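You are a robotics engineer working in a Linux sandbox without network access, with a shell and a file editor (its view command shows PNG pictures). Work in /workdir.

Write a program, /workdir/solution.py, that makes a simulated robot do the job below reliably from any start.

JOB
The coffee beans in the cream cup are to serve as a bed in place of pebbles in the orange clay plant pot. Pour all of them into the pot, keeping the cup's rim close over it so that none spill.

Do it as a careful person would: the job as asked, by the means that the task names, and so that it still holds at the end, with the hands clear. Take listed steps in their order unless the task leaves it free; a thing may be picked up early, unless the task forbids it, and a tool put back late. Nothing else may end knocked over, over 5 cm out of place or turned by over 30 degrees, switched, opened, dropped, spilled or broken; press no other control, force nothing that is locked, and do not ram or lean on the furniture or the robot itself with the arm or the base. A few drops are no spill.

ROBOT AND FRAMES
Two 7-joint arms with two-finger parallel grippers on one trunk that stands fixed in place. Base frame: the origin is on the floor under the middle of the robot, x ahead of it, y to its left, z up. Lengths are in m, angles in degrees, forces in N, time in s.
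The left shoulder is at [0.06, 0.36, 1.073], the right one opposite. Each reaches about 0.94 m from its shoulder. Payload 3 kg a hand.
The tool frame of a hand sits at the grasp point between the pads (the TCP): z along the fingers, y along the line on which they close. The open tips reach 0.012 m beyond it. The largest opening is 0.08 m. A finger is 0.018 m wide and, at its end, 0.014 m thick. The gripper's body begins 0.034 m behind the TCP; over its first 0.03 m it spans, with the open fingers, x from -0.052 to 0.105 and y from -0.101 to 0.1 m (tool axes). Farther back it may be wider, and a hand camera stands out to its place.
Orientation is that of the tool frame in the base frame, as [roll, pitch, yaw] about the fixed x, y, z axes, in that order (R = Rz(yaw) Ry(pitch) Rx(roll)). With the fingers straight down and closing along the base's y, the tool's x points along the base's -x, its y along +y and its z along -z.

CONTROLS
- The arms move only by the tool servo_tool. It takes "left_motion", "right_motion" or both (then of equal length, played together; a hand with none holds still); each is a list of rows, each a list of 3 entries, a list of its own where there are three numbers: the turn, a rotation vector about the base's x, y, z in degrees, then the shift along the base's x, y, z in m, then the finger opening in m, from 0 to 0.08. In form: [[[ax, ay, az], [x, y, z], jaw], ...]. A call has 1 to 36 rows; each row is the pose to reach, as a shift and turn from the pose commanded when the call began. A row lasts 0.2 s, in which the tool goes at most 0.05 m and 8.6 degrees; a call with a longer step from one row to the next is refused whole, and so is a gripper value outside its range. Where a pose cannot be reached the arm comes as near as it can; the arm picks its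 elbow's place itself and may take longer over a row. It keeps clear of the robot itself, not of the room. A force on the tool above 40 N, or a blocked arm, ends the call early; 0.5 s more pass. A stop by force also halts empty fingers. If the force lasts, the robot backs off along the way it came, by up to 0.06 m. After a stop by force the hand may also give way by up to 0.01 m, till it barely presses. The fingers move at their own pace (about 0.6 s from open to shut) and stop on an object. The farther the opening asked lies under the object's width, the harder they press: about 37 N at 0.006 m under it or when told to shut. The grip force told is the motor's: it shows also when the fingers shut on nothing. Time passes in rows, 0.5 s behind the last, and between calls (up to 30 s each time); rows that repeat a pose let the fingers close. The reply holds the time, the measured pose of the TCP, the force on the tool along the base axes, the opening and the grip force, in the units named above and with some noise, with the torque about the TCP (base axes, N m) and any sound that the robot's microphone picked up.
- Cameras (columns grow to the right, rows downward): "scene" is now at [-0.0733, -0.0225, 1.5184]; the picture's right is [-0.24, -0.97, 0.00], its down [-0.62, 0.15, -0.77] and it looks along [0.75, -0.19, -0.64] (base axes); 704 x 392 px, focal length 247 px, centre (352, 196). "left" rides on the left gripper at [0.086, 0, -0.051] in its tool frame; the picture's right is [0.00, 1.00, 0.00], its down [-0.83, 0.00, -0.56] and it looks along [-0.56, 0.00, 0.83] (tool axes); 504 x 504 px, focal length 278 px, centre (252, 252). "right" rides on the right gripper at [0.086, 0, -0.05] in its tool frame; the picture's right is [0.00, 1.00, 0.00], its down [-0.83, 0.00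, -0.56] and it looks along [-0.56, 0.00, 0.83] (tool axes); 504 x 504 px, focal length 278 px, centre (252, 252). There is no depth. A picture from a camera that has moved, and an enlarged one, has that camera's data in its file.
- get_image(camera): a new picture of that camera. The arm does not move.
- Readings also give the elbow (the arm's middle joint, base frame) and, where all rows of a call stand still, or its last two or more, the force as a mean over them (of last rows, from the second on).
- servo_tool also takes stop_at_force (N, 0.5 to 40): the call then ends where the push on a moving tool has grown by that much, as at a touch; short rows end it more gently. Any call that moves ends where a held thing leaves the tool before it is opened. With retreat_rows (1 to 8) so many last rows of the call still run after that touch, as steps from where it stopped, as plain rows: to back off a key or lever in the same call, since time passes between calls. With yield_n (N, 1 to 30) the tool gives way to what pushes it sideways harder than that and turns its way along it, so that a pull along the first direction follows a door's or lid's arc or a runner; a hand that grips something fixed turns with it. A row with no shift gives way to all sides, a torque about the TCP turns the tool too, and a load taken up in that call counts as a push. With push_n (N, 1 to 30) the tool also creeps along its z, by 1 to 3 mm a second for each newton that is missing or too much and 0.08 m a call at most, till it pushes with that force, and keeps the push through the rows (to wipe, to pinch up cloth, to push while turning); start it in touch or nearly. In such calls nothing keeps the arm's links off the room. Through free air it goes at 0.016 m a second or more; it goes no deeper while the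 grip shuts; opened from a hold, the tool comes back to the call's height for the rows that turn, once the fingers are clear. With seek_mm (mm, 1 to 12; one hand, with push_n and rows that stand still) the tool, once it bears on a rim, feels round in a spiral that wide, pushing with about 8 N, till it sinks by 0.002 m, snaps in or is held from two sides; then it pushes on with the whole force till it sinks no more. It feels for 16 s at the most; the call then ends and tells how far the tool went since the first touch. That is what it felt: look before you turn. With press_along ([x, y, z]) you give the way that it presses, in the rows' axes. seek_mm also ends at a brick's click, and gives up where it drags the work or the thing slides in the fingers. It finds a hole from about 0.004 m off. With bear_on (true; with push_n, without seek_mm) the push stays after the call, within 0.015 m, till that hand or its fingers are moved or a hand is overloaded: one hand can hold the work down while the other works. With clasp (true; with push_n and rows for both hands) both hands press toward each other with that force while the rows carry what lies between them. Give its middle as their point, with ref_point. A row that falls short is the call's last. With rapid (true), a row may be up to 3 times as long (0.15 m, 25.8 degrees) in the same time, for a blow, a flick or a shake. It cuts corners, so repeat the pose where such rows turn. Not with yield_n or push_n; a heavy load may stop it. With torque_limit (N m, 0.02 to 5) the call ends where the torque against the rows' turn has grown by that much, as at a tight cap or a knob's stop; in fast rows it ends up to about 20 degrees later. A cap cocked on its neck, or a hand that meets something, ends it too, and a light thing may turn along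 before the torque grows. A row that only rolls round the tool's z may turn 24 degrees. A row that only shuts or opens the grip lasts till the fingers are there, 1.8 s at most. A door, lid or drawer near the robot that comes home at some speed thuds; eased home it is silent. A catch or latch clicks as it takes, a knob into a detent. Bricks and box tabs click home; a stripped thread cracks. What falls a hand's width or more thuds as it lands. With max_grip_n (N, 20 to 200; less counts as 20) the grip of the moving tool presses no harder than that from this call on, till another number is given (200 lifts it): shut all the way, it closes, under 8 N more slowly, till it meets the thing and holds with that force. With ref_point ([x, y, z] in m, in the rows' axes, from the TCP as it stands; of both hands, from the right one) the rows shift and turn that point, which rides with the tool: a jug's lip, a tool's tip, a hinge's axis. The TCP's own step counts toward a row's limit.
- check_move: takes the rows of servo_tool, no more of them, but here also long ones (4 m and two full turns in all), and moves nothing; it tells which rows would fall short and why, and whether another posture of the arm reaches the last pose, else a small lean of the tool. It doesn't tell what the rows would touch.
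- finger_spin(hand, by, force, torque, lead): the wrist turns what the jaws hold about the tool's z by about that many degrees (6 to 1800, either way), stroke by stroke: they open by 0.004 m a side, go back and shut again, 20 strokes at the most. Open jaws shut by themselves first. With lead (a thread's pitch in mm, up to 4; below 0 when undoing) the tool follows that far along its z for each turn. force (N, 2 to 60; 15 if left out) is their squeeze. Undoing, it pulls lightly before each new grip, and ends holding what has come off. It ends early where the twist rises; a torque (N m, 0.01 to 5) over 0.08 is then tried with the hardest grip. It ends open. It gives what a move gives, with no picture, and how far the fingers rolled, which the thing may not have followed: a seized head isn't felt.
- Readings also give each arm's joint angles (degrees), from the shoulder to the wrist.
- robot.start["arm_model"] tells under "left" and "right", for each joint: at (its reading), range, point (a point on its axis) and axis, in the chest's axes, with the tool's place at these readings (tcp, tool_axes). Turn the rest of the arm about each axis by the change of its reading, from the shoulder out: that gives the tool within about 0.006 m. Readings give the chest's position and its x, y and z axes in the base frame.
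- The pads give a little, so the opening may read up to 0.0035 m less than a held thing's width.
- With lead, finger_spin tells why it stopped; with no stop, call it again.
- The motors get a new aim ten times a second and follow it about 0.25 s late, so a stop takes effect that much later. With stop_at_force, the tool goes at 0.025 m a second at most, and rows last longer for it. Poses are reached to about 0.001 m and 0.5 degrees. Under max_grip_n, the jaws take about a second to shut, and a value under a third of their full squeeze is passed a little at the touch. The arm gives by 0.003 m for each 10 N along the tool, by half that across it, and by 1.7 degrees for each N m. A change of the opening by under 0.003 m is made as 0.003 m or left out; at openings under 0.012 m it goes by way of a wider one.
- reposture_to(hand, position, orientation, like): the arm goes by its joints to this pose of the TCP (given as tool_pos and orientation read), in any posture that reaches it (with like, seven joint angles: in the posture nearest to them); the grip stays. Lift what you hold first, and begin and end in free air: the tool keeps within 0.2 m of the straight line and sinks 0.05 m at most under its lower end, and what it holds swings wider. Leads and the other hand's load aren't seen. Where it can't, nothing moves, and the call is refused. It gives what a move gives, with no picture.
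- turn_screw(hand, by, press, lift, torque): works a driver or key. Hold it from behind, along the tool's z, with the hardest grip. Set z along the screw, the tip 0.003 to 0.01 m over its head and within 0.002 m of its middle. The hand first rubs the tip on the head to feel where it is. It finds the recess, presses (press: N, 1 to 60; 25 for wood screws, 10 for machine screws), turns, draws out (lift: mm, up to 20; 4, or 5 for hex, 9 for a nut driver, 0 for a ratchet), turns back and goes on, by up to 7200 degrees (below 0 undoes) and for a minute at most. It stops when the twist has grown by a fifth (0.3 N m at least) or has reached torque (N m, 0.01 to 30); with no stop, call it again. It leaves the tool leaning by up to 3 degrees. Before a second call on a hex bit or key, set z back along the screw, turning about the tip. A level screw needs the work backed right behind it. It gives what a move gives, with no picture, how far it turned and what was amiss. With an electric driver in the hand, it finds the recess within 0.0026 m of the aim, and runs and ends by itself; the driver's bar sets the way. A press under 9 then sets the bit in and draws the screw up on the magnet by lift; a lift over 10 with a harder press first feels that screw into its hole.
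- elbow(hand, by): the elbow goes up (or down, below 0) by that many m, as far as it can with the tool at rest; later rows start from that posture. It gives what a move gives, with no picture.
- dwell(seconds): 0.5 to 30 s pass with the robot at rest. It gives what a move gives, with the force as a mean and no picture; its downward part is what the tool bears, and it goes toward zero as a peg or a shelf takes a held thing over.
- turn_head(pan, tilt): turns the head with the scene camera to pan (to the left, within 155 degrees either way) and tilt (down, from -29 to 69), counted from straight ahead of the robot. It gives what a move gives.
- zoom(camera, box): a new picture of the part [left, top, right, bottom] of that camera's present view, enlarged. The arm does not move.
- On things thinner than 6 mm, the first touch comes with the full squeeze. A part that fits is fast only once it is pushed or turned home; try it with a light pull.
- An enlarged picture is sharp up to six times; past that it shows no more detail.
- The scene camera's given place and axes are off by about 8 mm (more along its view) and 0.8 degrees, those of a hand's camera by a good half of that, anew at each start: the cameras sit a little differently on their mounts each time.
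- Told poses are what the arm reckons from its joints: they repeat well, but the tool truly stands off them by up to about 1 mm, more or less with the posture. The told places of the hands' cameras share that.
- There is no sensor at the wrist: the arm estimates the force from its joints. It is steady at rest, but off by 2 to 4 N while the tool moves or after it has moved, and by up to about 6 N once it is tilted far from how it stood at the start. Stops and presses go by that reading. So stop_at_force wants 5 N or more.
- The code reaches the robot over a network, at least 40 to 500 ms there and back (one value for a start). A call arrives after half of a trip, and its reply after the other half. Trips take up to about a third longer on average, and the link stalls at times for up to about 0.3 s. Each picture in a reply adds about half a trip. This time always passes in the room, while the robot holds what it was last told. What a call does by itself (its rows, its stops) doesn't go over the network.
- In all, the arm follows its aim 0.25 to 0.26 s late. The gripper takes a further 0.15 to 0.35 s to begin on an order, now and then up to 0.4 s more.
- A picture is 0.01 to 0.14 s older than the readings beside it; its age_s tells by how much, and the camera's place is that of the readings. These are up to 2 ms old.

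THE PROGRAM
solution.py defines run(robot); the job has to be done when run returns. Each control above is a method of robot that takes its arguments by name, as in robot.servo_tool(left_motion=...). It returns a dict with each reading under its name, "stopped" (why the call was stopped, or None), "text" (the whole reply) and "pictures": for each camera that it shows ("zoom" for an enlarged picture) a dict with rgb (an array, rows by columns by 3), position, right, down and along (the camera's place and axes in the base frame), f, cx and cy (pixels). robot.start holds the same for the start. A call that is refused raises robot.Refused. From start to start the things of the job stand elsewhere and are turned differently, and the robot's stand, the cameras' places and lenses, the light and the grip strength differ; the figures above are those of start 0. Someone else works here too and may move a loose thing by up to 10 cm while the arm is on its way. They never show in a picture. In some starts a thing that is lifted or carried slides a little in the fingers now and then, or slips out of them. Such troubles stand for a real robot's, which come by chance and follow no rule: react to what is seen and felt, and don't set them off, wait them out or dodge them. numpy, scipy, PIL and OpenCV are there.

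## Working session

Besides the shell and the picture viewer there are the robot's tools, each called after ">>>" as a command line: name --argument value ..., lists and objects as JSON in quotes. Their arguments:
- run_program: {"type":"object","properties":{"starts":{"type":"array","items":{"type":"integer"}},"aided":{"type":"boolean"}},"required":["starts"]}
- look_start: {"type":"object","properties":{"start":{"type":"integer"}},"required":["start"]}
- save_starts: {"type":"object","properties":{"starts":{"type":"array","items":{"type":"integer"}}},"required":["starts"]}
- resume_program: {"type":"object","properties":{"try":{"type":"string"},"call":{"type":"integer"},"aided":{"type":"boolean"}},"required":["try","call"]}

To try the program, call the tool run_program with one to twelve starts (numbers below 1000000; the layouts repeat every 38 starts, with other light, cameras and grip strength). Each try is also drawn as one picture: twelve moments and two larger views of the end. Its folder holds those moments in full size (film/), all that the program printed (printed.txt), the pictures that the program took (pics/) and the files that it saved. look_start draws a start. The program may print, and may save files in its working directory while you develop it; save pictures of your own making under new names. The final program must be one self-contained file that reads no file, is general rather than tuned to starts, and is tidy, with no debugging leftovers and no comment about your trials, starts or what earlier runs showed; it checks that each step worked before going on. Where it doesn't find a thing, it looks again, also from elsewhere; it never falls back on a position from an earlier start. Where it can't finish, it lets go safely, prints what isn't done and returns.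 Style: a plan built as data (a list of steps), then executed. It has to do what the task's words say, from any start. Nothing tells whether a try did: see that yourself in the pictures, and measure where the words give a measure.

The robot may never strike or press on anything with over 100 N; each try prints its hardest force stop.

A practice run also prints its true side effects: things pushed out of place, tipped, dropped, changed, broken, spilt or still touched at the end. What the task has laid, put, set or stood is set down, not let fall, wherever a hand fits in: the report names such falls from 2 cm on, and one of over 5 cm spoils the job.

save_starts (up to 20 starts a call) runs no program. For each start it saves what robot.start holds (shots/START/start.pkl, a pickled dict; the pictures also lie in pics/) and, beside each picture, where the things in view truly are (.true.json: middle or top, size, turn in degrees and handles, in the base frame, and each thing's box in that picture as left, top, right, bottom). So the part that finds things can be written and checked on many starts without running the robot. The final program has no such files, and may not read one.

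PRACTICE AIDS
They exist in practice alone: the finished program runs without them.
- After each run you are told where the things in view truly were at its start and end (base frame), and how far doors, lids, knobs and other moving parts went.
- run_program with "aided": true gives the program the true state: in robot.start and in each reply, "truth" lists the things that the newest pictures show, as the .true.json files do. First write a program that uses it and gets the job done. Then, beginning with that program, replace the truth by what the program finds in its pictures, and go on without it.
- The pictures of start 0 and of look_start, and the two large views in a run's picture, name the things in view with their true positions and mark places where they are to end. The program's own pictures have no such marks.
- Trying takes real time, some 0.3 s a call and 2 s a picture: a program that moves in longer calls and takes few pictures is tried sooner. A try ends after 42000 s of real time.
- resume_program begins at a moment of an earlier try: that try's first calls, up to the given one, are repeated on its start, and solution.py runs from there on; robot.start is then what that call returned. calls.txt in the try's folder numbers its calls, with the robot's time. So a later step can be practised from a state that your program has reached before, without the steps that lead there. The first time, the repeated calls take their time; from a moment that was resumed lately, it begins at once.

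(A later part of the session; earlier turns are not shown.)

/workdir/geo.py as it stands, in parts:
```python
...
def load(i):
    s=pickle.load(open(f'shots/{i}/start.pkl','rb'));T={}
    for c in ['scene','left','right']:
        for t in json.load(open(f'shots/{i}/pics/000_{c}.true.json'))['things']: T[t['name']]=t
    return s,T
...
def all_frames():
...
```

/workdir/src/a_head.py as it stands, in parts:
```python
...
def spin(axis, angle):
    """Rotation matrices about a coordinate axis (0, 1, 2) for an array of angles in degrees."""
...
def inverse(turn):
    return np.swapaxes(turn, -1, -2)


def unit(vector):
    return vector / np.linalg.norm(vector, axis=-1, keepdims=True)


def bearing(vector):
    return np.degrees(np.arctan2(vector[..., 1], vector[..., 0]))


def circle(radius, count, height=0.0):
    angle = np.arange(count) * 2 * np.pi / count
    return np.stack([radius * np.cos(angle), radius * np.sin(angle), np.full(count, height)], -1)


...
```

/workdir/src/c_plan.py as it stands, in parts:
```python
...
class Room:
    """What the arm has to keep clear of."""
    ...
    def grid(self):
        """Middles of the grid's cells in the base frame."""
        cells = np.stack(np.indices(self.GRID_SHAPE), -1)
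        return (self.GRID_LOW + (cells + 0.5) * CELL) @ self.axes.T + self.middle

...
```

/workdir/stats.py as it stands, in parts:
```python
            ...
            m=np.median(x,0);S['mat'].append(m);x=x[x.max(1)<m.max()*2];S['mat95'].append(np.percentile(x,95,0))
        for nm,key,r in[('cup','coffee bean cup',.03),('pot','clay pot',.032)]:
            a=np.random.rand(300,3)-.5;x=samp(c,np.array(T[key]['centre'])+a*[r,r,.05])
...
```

View /workdir/v/a.png

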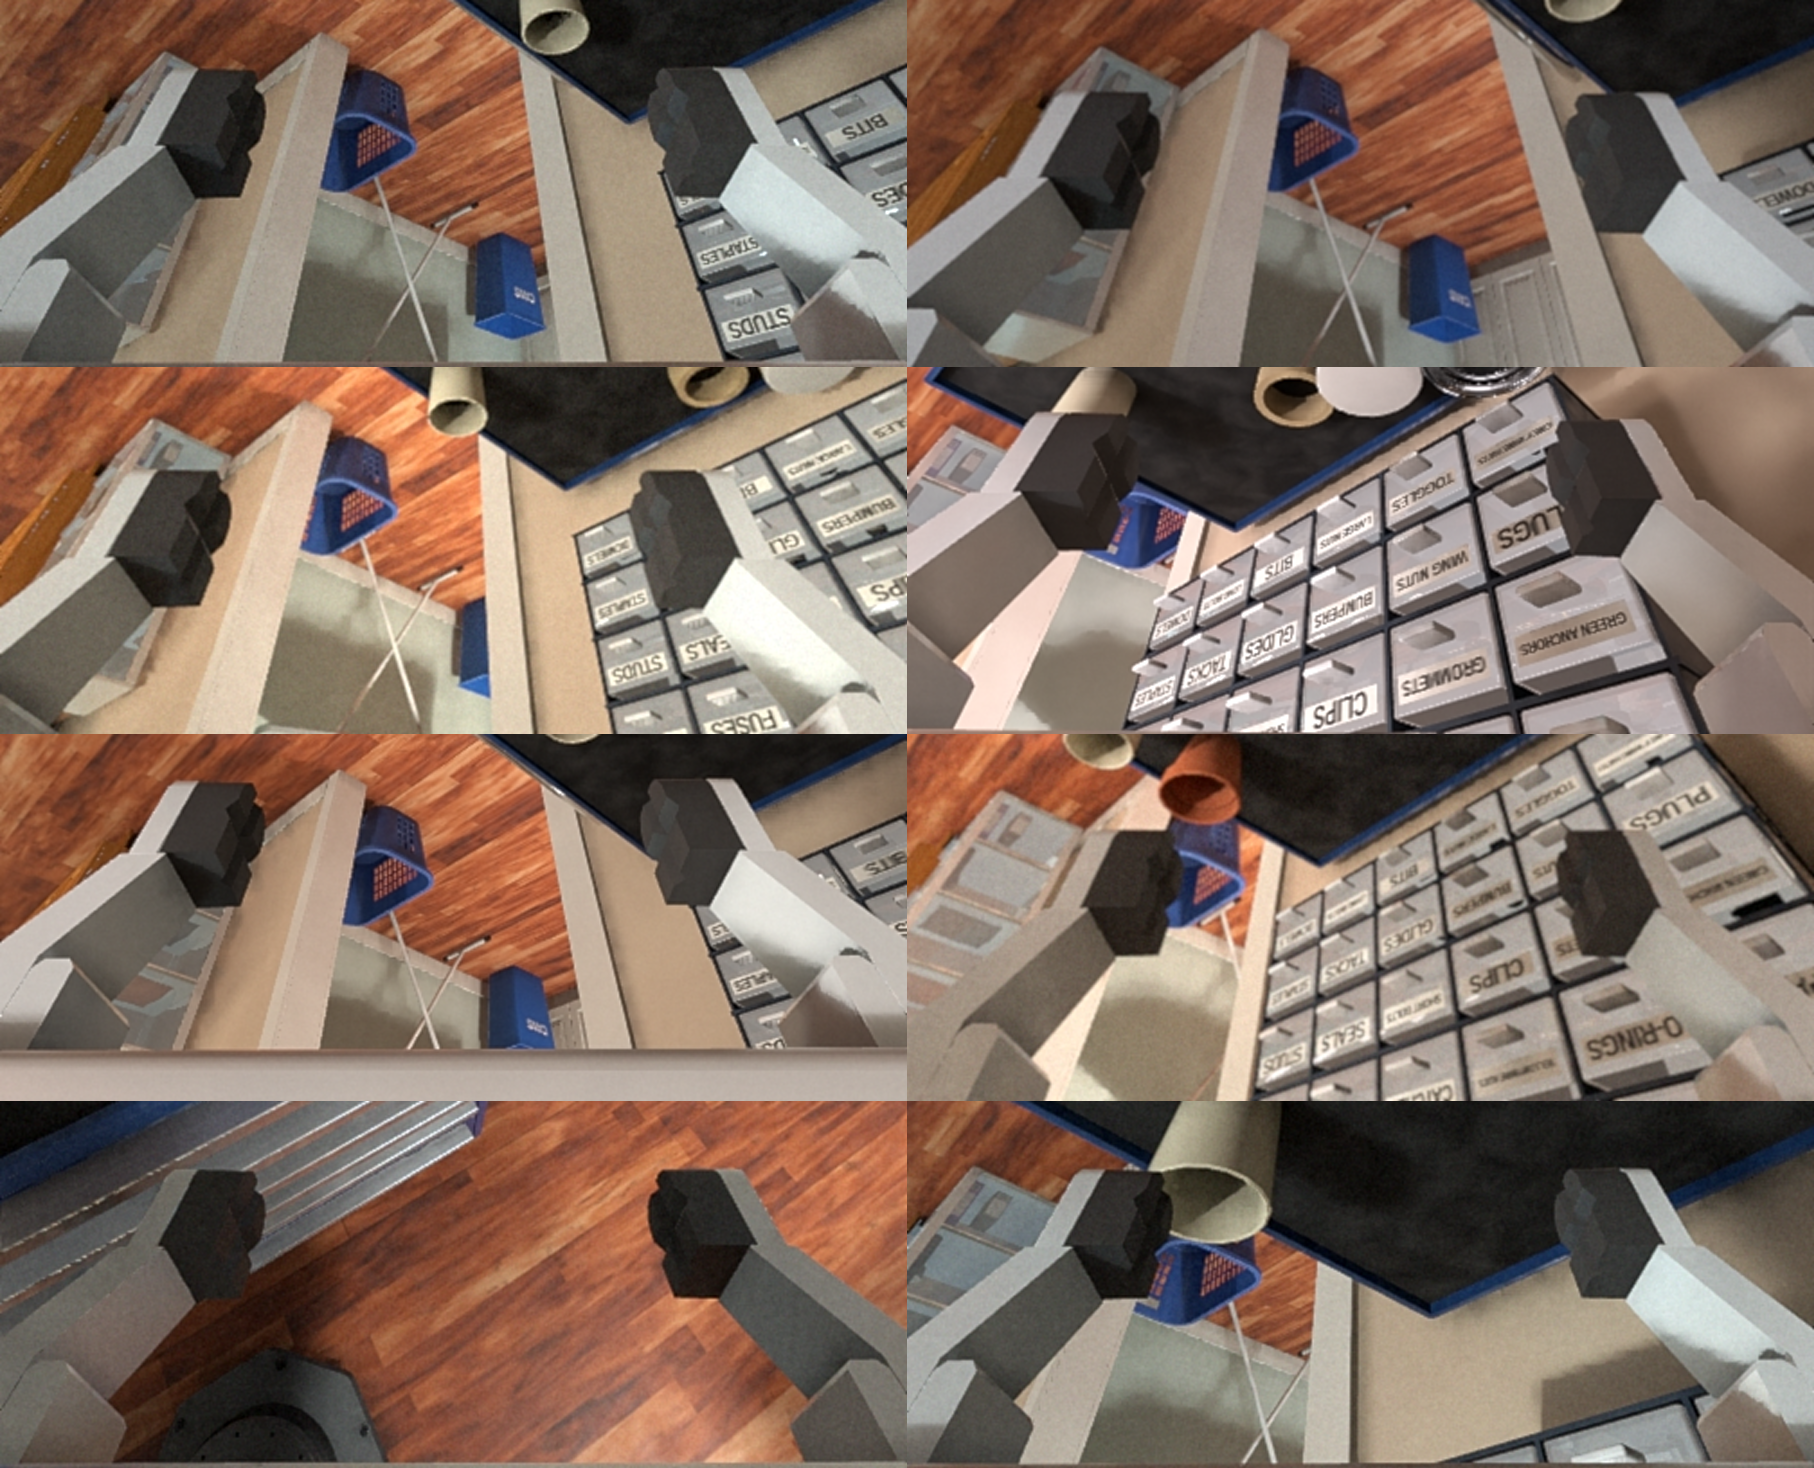

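```bash
cd /workdir; cat > src/d_see.py <<'E'
# ---------------------------------------------------------------- pictures

class Picture:
    """A picture with its camera; offset (camera axes, m) corrects the camera's told place."""

    def __init__(self, data, offset=(0.0, 0.0, 0.0)):
        self.axes = np.stack([data["right"], data["down"], data["along"]], 1).astype(float)
        self.position = np.asarray(data["position"], float) + self.axes @ np.asarray(offset)
        self.f, self.centre = float(data["f"]), np.array([data["cx"], data["cy"]], float) - 0.5
        self.rgb = cv2.GaussianBlur(np.asarray(data["rgb"], np.float32), (0, 0), 0.8)
        self.log = np.log(self.rgb + 12)
        red, green, blue = np.moveaxis(cv2.GaussianBlur(self.rgb, (0, 0), 0.8) + 4, -1, 0)
        self.value = np.maximum(np.maximum(red, green), blue) - 4
        self.orange = ramp(green / red, 0.68, 0.58)
        self.blue = ramp(blue / red, 1.15, 1.45)
        self.set_mat_level(42.0)

    def set_mat_level(self, level):
        """Class the pixels, given how bright the black mat shows."""
        dark = ramp(self.value, 1.9 * level + 8, 1.5 * level + 4)
        self.mat = dark * (1 - self.orange) * (1 - self.blue)
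        self.pale = (1 - dark) * (1 - self.orange) * (1 - self.blue)

    def project(self, points):
        local = (points - self.position) @ self.axes
        depth = np.where(local[..., 2:] > 0.01, local[..., 2:], np.nan)
        return self.centre + self.f * local[..., :2] / depth

    def read(self, layer, pixels):
        """Values of a layer at pixels; NaN outside the picture."""
        flat = np.nan_to_num(pixels.reshape(-1, 2), nan=-9.0).clip(-9, 9999).astype(np.float32)
        padded = np.pad(flat, ((0, -len(flat) % 4096), (0, 0))).reshape(-1, 4096, 2)
        values = cv2.remap(layer, padded, None, cv2.INTER_LINEAR, borderMode=cv2.BORDER_CONSTANT,
                           borderValue=(np.nan,) * 4)
        return values.reshape((-1,) + layer.shape[2:])[:len(flat)].reshape(pixels.shape[:-1] + layer.shape[2:])

    def at(self, layer, points):
        return self.read(layer, self.project(points))


def ramp(values, zero, one):
    return np.clip((values - zero) / (one - zero), 0, 1).astype(np.float32)


def mean_seen(values, axis=-1):
    """Mean with what is out of view counted as nothing."""
    return np.nan_to_num(values).mean(axis)


def climb(score, start, steps, rounds):
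    """Pattern search for the highest score; score takes a batch of rows."""
    best, steps = np.array(start, float), np.array(steps, float)
    moves = np.stack(np.meshgrid(*[[0, -1, 1]] * len(best)), -1).reshape(-1, len(best))
    while rounds:
        scores = score(best + moves * steps)
        pick = np.argmax(scores)
        if scores[pick] > scores[0] + 1e-9:
            best = best + moves[pick] * steps
        else:
            steps, rounds = steps / 2, rounds - 1
    return best, scores[0]


# The outline of an open finger's black pad as a hand camera that sits true sees it
# (pixels from the picture's centre at a focal length of 277.5), and its depth.
PAD_OUTLINE = np.array([(141, 93), (114, 94), (111, 99), (106, 110), (106, 122), (112, 140), (113, 148),
                        (117, 164), (141, 165), (156, 139), (162, 134)], float)
PAD_DEPTH = 0.094


def camera_offset(pictures):
    """How far a hand camera sits from its told place, from where it sees its own open fingers."""
    edges = np.roll(PAD_OUTLINE, -1, 0) - PAD_OUTLINE
    points, normals = [], []
    for corner, edge in zip(PAD_OUTLINE, edges):
        count = int(np.ceil(np.linalg.norm(edge) / 4))
        points += [corner + edge * (k + 0.5) / count for k in range(count)]
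        normals += [unit(np.array([-edge[1], edge[0]]))] * count
    points = np.concatenate([points, np.array(points) * [-1, 1]]) * PAD_DEPTH / 277.5
    normals = np.concatenate([normals, np.array(normals) * [-1, 1]])
    layers = [picture.log.mean(-1) for picture in pictures]

    def score(offsets, reach):
        total = 0
        for picture, layer in zip(pictures, layers):
            pixels = picture.centre + picture.f * (points - offsets[:, None, :2]) / (PAD_DEPTH - offsets[:, None, 2:])
            step = picture.read(layer, pixels + reach * normals) - picture.read(layer, pixels - reach * normals)
            total = total + mean_seen(np.tanh(step / 0.8))
        return total / len(pictures)

    span = np.arange(-0.012, 0.0121, 0.001)
    trials = np.stack(np.meshgrid(span, span, span[::2]), -1).reshape(-1, 3)
    return climb(lambda offsets: score(offsets, 1.3), trials[np.argmax(score(trials, 3.0))], [0.0005] * 3, 4)


# ---------------------------------------------------------------- finding the things

def border(inset, height=0.0):
    """Points round the chest's top in its own frame, inset from the outer edge."""
    x, y = TOP_LENGTH / 2 - inset, TOP_DEPTH / 2 - inset
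    long, short = np.linspace(-x, x, 40), np.linspace(-y, y, 28)
    return np.concatenate([np.stack([long, 0 * long + side * y, 0 * long + height], -1) for side in (-1, 1)]
                          + [np.stack([0 * short + side * x, short, 0 * short + height], -1) for side in (-1, 1)])


def refine_top(pictures, pose, coarse=True):
    """Fit the top's (x, y, z, turn) to the black mat with its blue edge."""
    def layer_mean(rows, name, points):
        placed = points @ inverse(spin(2, rows[:, 3])) + rows[:, None, :3]
        return sum(mean_seen(picture.at(getattr(picture, name), placed)) for picture in pictures) / len(pictures)

    def rough(rows):
        inside, outside = (np.concatenate([border(k * side) for k in (0.008, 0.02, 0.035)]) for side in (1, -1))
        return layer_mean(rows, "mat", inside) - layer_mean(rows, "mat", outside)

    def fine(rows):
        lip = np.concatenate([border(k, 0.008) for k in (0.001, 0.004, 0.007)])
        return layer_mean(rows, "blue", lip) + layer_mean(rows, "mat", border(0.02)) - layer_mean(rows, "mat", border(-0.008))

    if coarse:
        pose = climb(rough, pose, [0.012, 0.012, 0.012, 2], 2)[0]
    return climb(fine, pose, [0.004, 0.004, 0.004, 0.6], 3)


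def find_top(pictures):
    """The chest's top as (x, y, z, turn), with its second axis pointing away from the robot, and a score."""
    step = 0.02
    x, y = np.meshgrid(np.arange(-0.2, 1.5, step), np.arange(-1.2, 1.2, step), indexing="ij")
    around = np.stack(np.meshgrid(*[np.arange(-26, 27) * step] * 2, indexing="ij"), -1)
    found = []
    for z in np.arange(0.72, 1.16, 0.03):
        plane = np.stack([x, y, 0 * x + z], -1)
        votes = sum(np.nan_to_num(picture.at(picture.mat, plane) - 0.3) for picture in pictures)
        for turn in range(0, 180, 5):
            beyond = (np.abs(around @ spin(2, turn)[:2, :2]) - [TOP_LENGTH / 2, TOP_DEPTH / 2]).max(-1)
            inner, outer = beyond < 0, (beyond >= 0) & (beyond < 0.06)
            kernel = (inner / inner.sum() - outer / outer.sum()).astype(np.float32)
            match = cv2.filter2D(votes, -1, kernel, borderType=cv2.BORDER_CONSTANT)
            best = np.unravel_index(np.argmax(match), match.shape)
            found.append((match[best], x[best], y[best], z, turn))
    pose, score = max((refine_top(pictures, row[1:]) for row in sorted(found, reverse=True)[:4]), key=lambda fit: fit[1])
    if spin(2, pose[3])[:, 1] @ (pose[:3] * [1, 1, 0]) < 0:
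        pose[3] -= 180
    return pose, score


def learn_mat(picture, room):
    """Set a picture's classes by the brightness of the mat in it."""
    spots = np.concatenate([border(inset) for inset in np.arange(0.03, 0.22, 0.02)]) @ room.axes.T + room.middle
    values = picture.at(picture.value, spots)
    values = values[values < 85]
    if len(values) > 40:
        picture.set_mat_level(np.percentile(values, 60))
    return picture


@dataclass
class Vessel:
    name: str
    colour: str      # the class of its pixels
    rings: tuple     # (depth under the rim, radius), from the rim to the foot

    @property
    def radius(self):
        return self.rings[0][1]

    @property
    def height(self):
        return self.rings[-1][0]

    def points(self, grow=0.0, count=48):
        return np.concatenate([circle(radius + grow, count, -depth) for depth, radius in self.rings])

    def outline(self, picture, rim, turn=np.eye(3), count=64):
        """Points on the outline in this picture (from the rim's middle, vessel's axes) and outward normals."""
        points = self.points()
        pixels = picture.project(points @ turn.T + rim)
        if np.isnan(pixels).any():
            return None
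        hull = cv2.convexHull(pixels.astype(np.float32), returnPoints=False)[:, 0]
        hull = np.r_[hull, hull[0]]
        run = np.r_[0, np.cumsum(np.linalg.norm(np.diff(pixels[hull], axis=0), axis=1))]
        marks = (np.arange(count) + 0.5) * run[-1] / count
        edge = np.searchsorted(run, marks) - 1
        share = ((marks - run[edge]) / (run[edge + 1] - run[edge]))[:, None]
        first, second = hull[edge], hull[edge + 1]
        along = unit(pixels[second] - pixels[first])
        return points[first] * (1 - share) + points[second] * share, along[:, ::-1] * [1, -1]


CUP = Vessel("cream cup", "pale", ((0.0, CUP_R), (CUP_H, CUP_R)))
POT = Vessel("clay pot", "orange", ((0.0, POT_R), (0.018, POT_R - 0.001), (POT_H, POT_FOOT_R)))


def likeness(picture, vessel, rims):
    """How well the upright vessel, at each of some nearby places, fits a picture (0 to 1)."""
    outline = vessel.outline(picture, rims.mean(0), count=40)
    if outline is None:
        return np.zeros(len(rims))
    points, normals = outline
    pixels = picture.project(rims[:, None] + points)
    reach = max(1.5, 0.004 * picture.f / np.linalg.norm(rims.mean(0) - picture.position)) * normals
    contrast = np.linalg.norm(picture.read(picture.log, pixels - reach) - picture.read(picture.log, pixels + reach), axis=-1)
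    middle = pixels.mean(1, keepdims=True)
    inside = np.concatenate([pixels - reach, middle + 0.6 * (pixels - middle)], 1)
    return mean_seen(np.tanh(contrast / 0.6)) * mean_seen(picture.read(getattr(picture, vessel.colour), inside))


def search(pictures, room, vessel):
    """The best place for a vessel's rim over the whole top, and its score."""
    step, block = 0.004, 15
    x, y = np.meshgrid(np.arange(-82, 83) * step, np.arange(-52, 53) * step, indexing="ij")
    rims = np.stack([x, y, 0 * x + vessel.height], -1) @ room.axes.T + room.middle
    total = 0
    for picture in pictures:
        scores = np.zeros(x.shape)
        for i in range(0, x.shape[0], block):
            for j in range(0, x.shape[1], block):
                part = np.s_[i:i + block, j:j + block]
                scores[part] = likeness(picture, vessel, rims[part].reshape(-1, 3)).reshape(block, block)
        total = total + 0.7 * ndimage.maximum_filter(scores, 5) + 0.3 * scores
    best = np.unravel_index(np.argmax(total), total.shape)
    return rims[best], total[best] / len(pictures), total / len(pictures), rims


def find_clutter(pictures, room, known):
    """Cells over the top that no picture shows to be empty, leaving out the known vessels at their rims."""
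    cells = room.grid()[:, :, :27]
    empty, occupied = np.zeros(cells.shape[:3], bool), np.zeros(cells.shape[:3], bool)
    for picture in pictures:
        on_top = np.zeros(picture.mat.shape, np.uint8)
        rows, columns = np.indices(on_top.shape)
        rays = np.dstack([(np.dstack([columns, rows]) - picture.centre) / picture.f, np.ones(on_top.shape)]) @ picture.axes.T
        reach = (room.middle[2] - picture.position[2]) / np.minimum(rays[..., 2:], -1e-6)
        spots = room.local(picture.position + reach * rays)
        on_top = (np.abs(spots[..., :2]) < [TOP_LENGTH / 2 - 0.02, TOP_DEPTH / 2 - 0.02]).all(-1)
        size = int(0.012 * picture.f / np.linalg.norm(room.middle - picture.position)) * 2 + 1
        things = ((picture.mat < 0.5) & (picture.blue < 0.5) | ~on_top).astype(np.uint8)
        free = cv2.morphologyEx(1 - things, cv2.MORPH_OPEN, cv2.getStructuringElement(cv2.MORPH_ELLIPSE, (size, size)))
        labels, count = ndimage.label(free)
        areas = np.bincount(labels.ravel())
        areas[0] = 0
        free = areas[labels] > 0.1 * areas.max()
        other = (on_top & ~free).astype(np.uint8)
        for vessel, rim in known:
            pixels = picture.project(np.concatenate([vessel.points(0.012) + k * UP for k in (-0.01, 0.01)]) + rim)
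            if not np.isnan(pixels).any():
                cv2.fillConvexPoly(other, cv2.convexHull(pixels.astype(np.int32)), 0)
        pixels = picture.project(cells)
        empty |= picture.read(free.astype(np.float32), pixels) > 0.5
        occupied |= picture.read(other.astype(np.float32), pixels) > 0.5
    standing = np.logical_and.accumulate(~empty, axis=2)
    foot = standing[:, :, 4] & occupied[:, :, :4].any(-1)
    foot &= (np.abs(room.local(cells[:, :, 0])[..., :2]) < [TOP_LENGTH / 2 - 0.02, TOP_DEPTH / 2 - 0.02]).all(-1)
    for vessel, rim in known:
        foot &= np.linalg.norm(cells[:, :, 0, :2] - rim[:2], axis=-1) > vessel.radius + 0.008
    foot = ndimage.binary_opening(foot, circle_mask(4))
    filled = np.zeros(Room.GRID_SHAPE, bool)
    filled[:, :, :27] = standing & foot[..., None]
    return ndimage.binary_dilation(filled)


def circle_mask(radius):
    return np.hypot(*np.mgrid[-radius:radius + 1, -radius:radius + 1]) <= radius + 0.3


E
cat > lib.py <<'E'
import sys,time,os,pickle,json,glob
os.environ['OMP_NUM_THREADS']=os.environ['OPENBLAS_NUM_THREADS']='1'
for f in sorted(glob.glob('/workdir/src/[a-d]_*.py')): exec(compile(open(f).read(),f,'exec'))
import geo
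np.set_printoptions(precision=2,suppress=True,linewidth=200)
def rawpic(path):
    d={a:np.array(b) for a,b in json.load(open(path[:-4]+'.json')).items()};d['rgb']=cv2.imread(path)[:,:,::-1].copy();return d
def tile(ims,cols,name):
    while len(ims)%cols: ims.append(ims[0]*0)
    cv2.imwrite(name,np.vstack([np.hstack(ims[k:k+cols]) for k in range(0,len(ims),cols)]))
E
cat > t_pad.py <<'E'
from lib import *
O=[];acc=[]
for i in range(38):
    s,T=geo.load(i)
    for h in HANDS:
        p=Picture(s['pictures'][h]);o,sc=camera_offset([p]);O.append([*o*1e3,sc])
        u,v=np.meshgrid(np.arange(-180,180,.25),np.arange(75,185,.25));px=p.centre+p.f*(np.dstack([u,v])*PAD_DEPTH/277.5-o[:2])/(PAD_DEPTH-o[2])
        acc.append(np.nan_to_num(p.read(p.log.mean(-1),px),nan=4.5))
O=np.array(O);print(O[::2].mean(0),O[1::2].mean(0),O.std(0),O.min(0),O.max(0))
m=np.mean(acc,0);m2=(m+m[:,::-1])/2
ims=[]
for a in (m,m2):
    im=cv2.cvtColor(((a-a.min())/(a.max()-a.min())*255).astype('u1'),cv2.COLOR_GRAY2BGR)
    for x,y in PAD_OUTLINE:
        for sg in(1,-1):cv2.circle(im,(int((sg*x+180)*4),int((y-75)*4)),2,(0,0,255),-1)
    ims.append(im)
tile(ims,1,'v/a.png')
E
python t_pad.py
```

```text
[0.48 2.32 4.01 0.53] [-0.17  2.74  4.15  0.5 ] [2.8  2.67 5.74 0.08] [-5.31 -3.81 -8.25  0.21] [10.81  8.69 15.38  0.66]
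```

View /workdir/v/a.png

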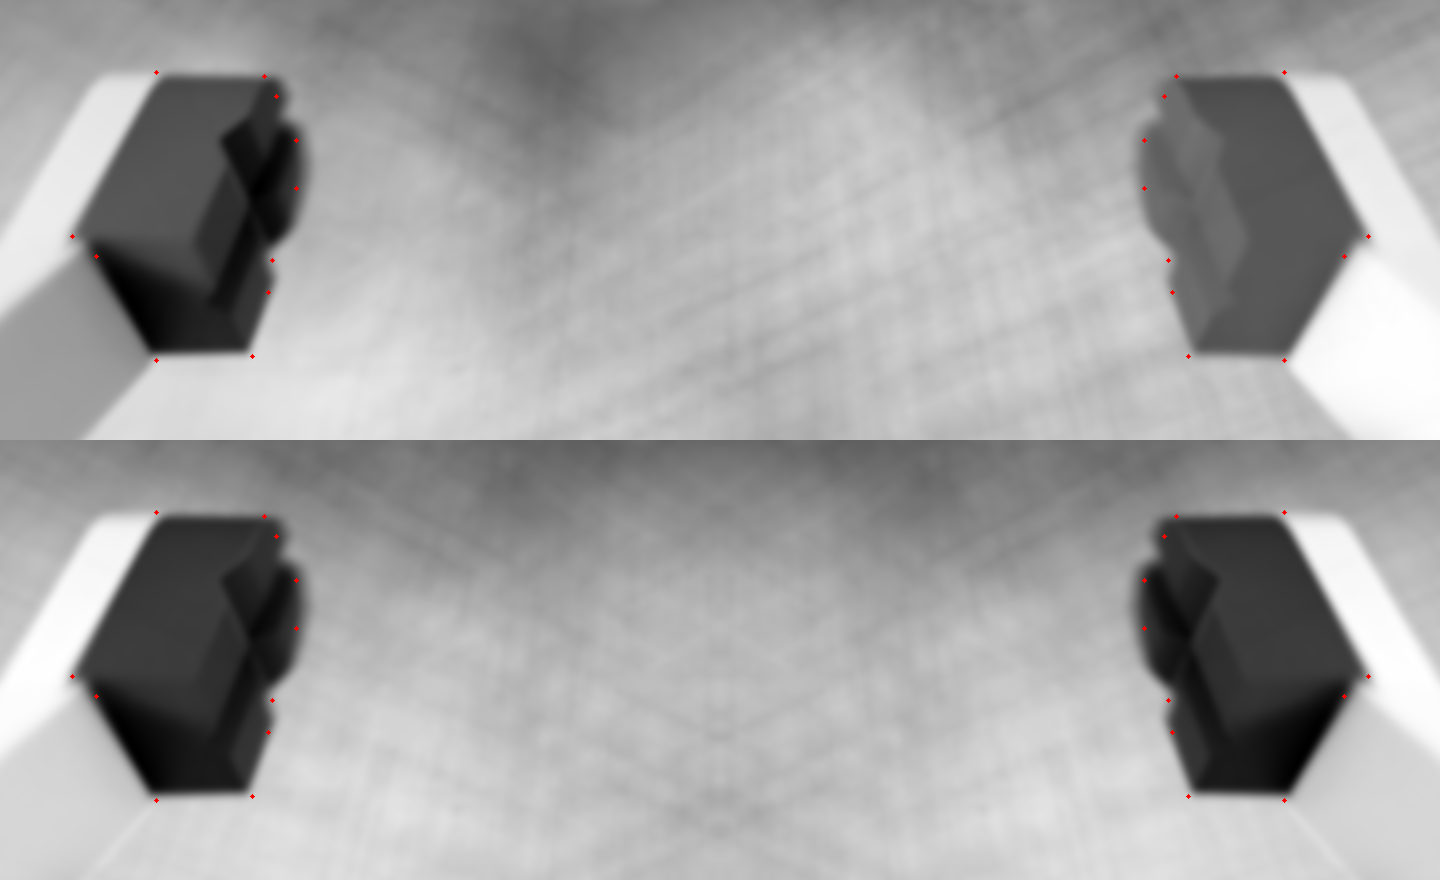

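```bash
cd /workdir; python - <<'E'
import numpy as np,re
P=np.array([(140.25,94.25),(110.75,94.5),(109,99.5),(110,104.5),(105.5,106.3),(103.5,116.3),(105.8,130),(112.5,138.8),(111.8,145.5),(118.3,163.5),(142.5,163.5),(158,137.5),(161.8,134)])
P=(P*0.094-277.5*np.array([0,0.0025]))/0.0899
t=[f"({x:.1f}, {y:.1f})" for x,y in P]
s=open('src/d_see.py').read()
s=re.sub(r"PAD_OUTLINE = np.array\(.*?float\)","PAD_OUTLINE = np.array(["+", ".join(t[:5])+",\n                        "+", ".join(t[5:9])+",\n                        "+", ".join(t[9:])+"])",s,flags=re.S)
s=s.replace("np.meshgrid(span, span, span[::2])","np.meshgrid(span, span, 1.5 * span[::2])")
open('src/d_see.py','w').write(s)
E
python t_pad.py
cat > t_see.py <<'E'
from lib import *
D,F,REF=geo.all_frames()
ims=[]
for i in eval(sys.argv[1]):
    s,T=D[i];t0=time.time()
    pics=[Picture(s['pictures']['scene'])]+[Picture(s['pictures'][h],camera_offset([Picture(s['pictures'][h])])[0]) for h in HANDS]
    pose,sc=find_top(pics);room=Room(pose[:3],spin(2,pose[3]));t1=time.time()
    for p in pics:learn_mat(p,room)
    o,t,n=F[i];d=pose[:2]-o
    out=f'{i} top {d@t*1e3:.0f} {d@n*1e3:.0f} {pose[2]*1e3-960:.0f} {pose[3]-bearing(t):.1f} s{sc:.2f}';known=[]
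    for V,nm in((CUP,'coffee bean cup'),(POT,'clay pot')):
        rim,sc,tot,rims=search(pics,room,V);known.append((V,rim))
        out+=f' | {(rim[:2]-T[nm]["centre"][:2])*1e3} {sc:.2f} 2nd {tot[np.linalg.norm(rims-rim,axis=-1)>0.06].max():.2f}'
    t2=time.time();fill=find_clutter(pics,room,known)
    print(out,'t %.0f %.0f %.0f'%(t1-t0,t2-t1,time.time()-t2),flush=True)
    hm=cv2.applyColorMap((fill.sum(-1).T[::-1]*9).astype('u1'),cv2.COLORMAP_JET);hm=cv2.resize(hm,None,fx=2,fy=2,interpolation=0)
    for V,rim in known:
        l=(room.local(rim)-Room.GRID_LOW)/CELL*2;cv2.circle(hm,(int(l[0]),248-int(l[1])),int(V.radius/CELL*2),(255,255,255),1)
    cv2.putText(hm,str(i),(3,240),0,.6,(255,255,255),1);ims.append(hm)
tile(ims,5,sys.argv[2])
E
python t_see.py 'range(0,19)' v/a.png > s1.txt 2>&1 & python t_see.py 'range(19,38)' v/b.png > s2.txt 2>&1; wait; cat s1.txt s2.txt
```

```text
[0.21 0.3  0.69 0.6 ] [-0.05  0.48  0.44  0.56] [2.55 2.78 6.32 0.08] [ -5.44  -5.5  -12.69   0.32] [ 7.5   6.69 15.69  0.77]
0 top 2 98 -1 0.3 s0.92 | [0.72 0.98] 0.76 2nd 0.58 | [1.23 3.11] 0.84 2nd 0.25 t 1 1 0
1 top -16 100 36 -0.4 s0.60 | [-17.25   2.5 ] 0.55 2nd 0.51 | [-14.94  -1.05] 0.57 2nd 0.20 t 1 1 0
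2 top -0 102 -8 0.3 s1.12 | [ 4.5  -0.19] 0.73 2nd 0.50 | [4.25 2.41] 0.85 2nd 0.28 t 1 1 0
3 top 1 97 -8 -1.3 s1.07 | [6.33 1.17] 0.64 2nd 0.49 | [3.15 5.88] 0.83 2nd 0.23 t 1 1 0
4 top 4 103 -6 -0.8 s1.13 | [ 9.9  -1.15] 0.78 2nd 0.51 | [6.33 2.4 ] 0.63 2nd 0.19 t 1 1 0
5 top -26 40 -13 0.5 s0.90 | [ 95.22 247.19] 0.56 2nd 0.51 | [ 13.13 -10.44] 0.77 2nd 0.21 t 1 1 0
6 top 4 101 -7 0.0 s0.97 | [ 8.93 -0.05] 0.72 2nd 0.43 | [2.66 0.41] 0.88 2nd 0.34 t 1 1 0
7 top 8 106 -19 0.3 s0.95 | [19.08 -4.06] 0.62 2nd 0.53 | [7.43 1.06] 0.69 2nd 0.24 t 1 1 0
8 top 6 105 -10 -0.5 s1.16 | [14.75  3.05] 0.78 2nd 0.45 | [4.08 2.68] 0.84 2nd 0.24 t 1 1 0
9 top 1 102 -2 0.0 s0.93 | [ 6.08 -1.3 ] 0.81 2nd 0.49 | [1.45 2.35] 0.76 2nd 0.26 t 1 1 0
10 top 293 200 -132 -92.1 s0.50 | [421.83  -0.23] 0.38 2nd 0.36 | [ 589.36 -283.62] 0.17 2nd 0.17 t 1 1 0
11 top 4 104 -5 0.2 s1.05 | [19.55  0.19] 0.70 2nd 0.54 | [6.34 1.43] 0.89 2nd 0.25 t 1 1 0
12 top 2 100 1 -0.8 s0.80 | [ 2.08 -2.53] 0.72 2nd 0.49 | [1.06 0.72] 0.88 2nd 0.22 t 1 1 0
13 top 4 103 -4 -0.1 s1.12 | [10.78 -0.45] 0.84 2nd 0.58 | [ 9.09 -1.32] 0.88 2nd 0.30 t 1 1 0
14 top -2 104 -2 -1.0 s0.79 | [ 1.21 -0.05] 0.64 2nd 0.50 | [0.4  6.53] 0.83 2nd 0.23 t 1 1 0
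15 top 8 101 -5 0.0 s0.92 | [ 8.2  -4.24] 0.83 2nd 0.50 | [7.69 3.08] 0.85 2nd 0.22 t 1 1 0
16 top 3 102 -8 -0.1 s1.05 | [ 11.41 -11.51] 0.82 2nd 0.52 | [ 9.81 -7.43] 0.75 2nd 0.27 t 1 1 0
17 top -2 104 -8 0.0 s1.09 | [ 5.62 -3.64] 0.74 2nd 0.44 | [ 6.5  -0.19] 0.67 2nd 0.23 t 1 1 0
18 top 16 98 -17 0.0 s0.76 | [ 28.3  -18.96] 0.64 2nd 0.43 | [21.97 -3.88] 0.74 2nd 0.25 t 1 1 0
19 top 3 100 7 -0.6 s0.76 | [4.25 4.91] 0.77 2nd 0.43 | [1.1 3.2] 0.79 2nd 0.30 t 1 1 0
20 top -5 114 7 0.0 s0.80 | [-0.69  7.03] 0.69 2nd 0.52 | [1.83 7.69] 0.74 2nd 0.25 t 1 1 0
21 top -0 103 -1 -0.3 s1.02 | [8.36 5.47] 0.65 2nd 0.58 | [4.54 7.37] 0.89 2nd 0.19 t 1 1 0
22 top 1 102 -3 0.0 s0.94 | [10.42 -9.5 ] 0.60 2nd 0.46 | [ 2.1  -3.06] 0.63 2nd 0.16 t 1 1 0
23 top 11 103 -11 0.2 s1.20 | [ 10.91 -11.59] 0.75 2nd 0.60 | [ 6.   -1.55] 0.84 2nd 0.23 t 1 1 0
24 top 206 191 -166 -90.3 s0.66 | [ 81.05 319.22] 0.30 2nd 0.25 | [ 311.19 -479.9 ] 0.17 2nd 0.15 t 1 1 0
25 top 1 101 -9 0.6 s1.00 | [12.29  3.66] 0.81 2nd 0.37 | [5.34 1.28] 0.79 2nd 0.19 t 1 1 0
26 top 228 191 -143 -89.3 s0.50 | [193.65 -29.56] 0.34 2nd 0.29 | [ 341.73 -516.36] 0.17 2nd 0.12 t 1 1 0
27 top 12 105 -16 0.3 s1.20 | [14.15  0.04] 0.78 2nd 0.61 | [16.36 -0.03] 0.76 2nd 0.26 t 1 1 0
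28 top -1 103 -6 -0.2 s0.80 | [6.83 1.7 ] 0.62 2nd 0.42 | [6.34 3.87] 0.82 2nd 0.26 t 1 1 0
29 top 1 96 -6 -0.8 s0.86 | [4.03 1.15] 0.74 2nd 0.54 | [2.18 4.6 ] 0.86 2nd 0.21 t 1 1 0
30 top 8 106 -11 0.4 s1.20 | [13.95  2.28] 0.82 2nd 0.62 | [8.43 5.88] 0.88 2nd 0.28 t 1 1 0
31 top -4 91 10 0.9 s0.51 | [ 67.05 233.6 ] 0.41 2nd 0.40 | [-11.72  11.63] 0.46 2nd 0.14 t 1 1 0
32 top -23 99 8 0.2 s0.68 | [-7.36  9.22] 0.74 2nd 0.62 | [-4.93  6.48] 0.81 2nd 0.23 t 1 1 0
33 top 13 100 -9 0.4 s0.84 | [20.04 -4.38] 0.82 2nd 0.51 | [ 7.49 -2.47] 0.88 2nd 0.19 t 1 1 0
34 top 2 101 -6 0.2 s1.25 | [ 8.4  -0.17] 0.80 2nd 0.62 | [1.03 4.5 ] 0.87 2nd 0.24 t 1 1 0
35 top 3 103 -18 0.2 s1.07 | [15.25 -1.14] 0.62 2nd 0.46 | [8.8  1.43] 0.74 2nd 0.25 t 1 1 0
36 top 288 218 -163 -89.6 s0.54 | [227.81 -49.63] 0.38 2nd 0.35 | [ 330.82 -397.15] 0.19 2nd 0.19 t 1 1 0
37 top 287 178 -115 -91.4 s0.42 | [489.64 155.16] 0.36 2nd 0.32 | [ 419.41 -343.59] 0.19 2nd 0.18 t 1 1 0
```

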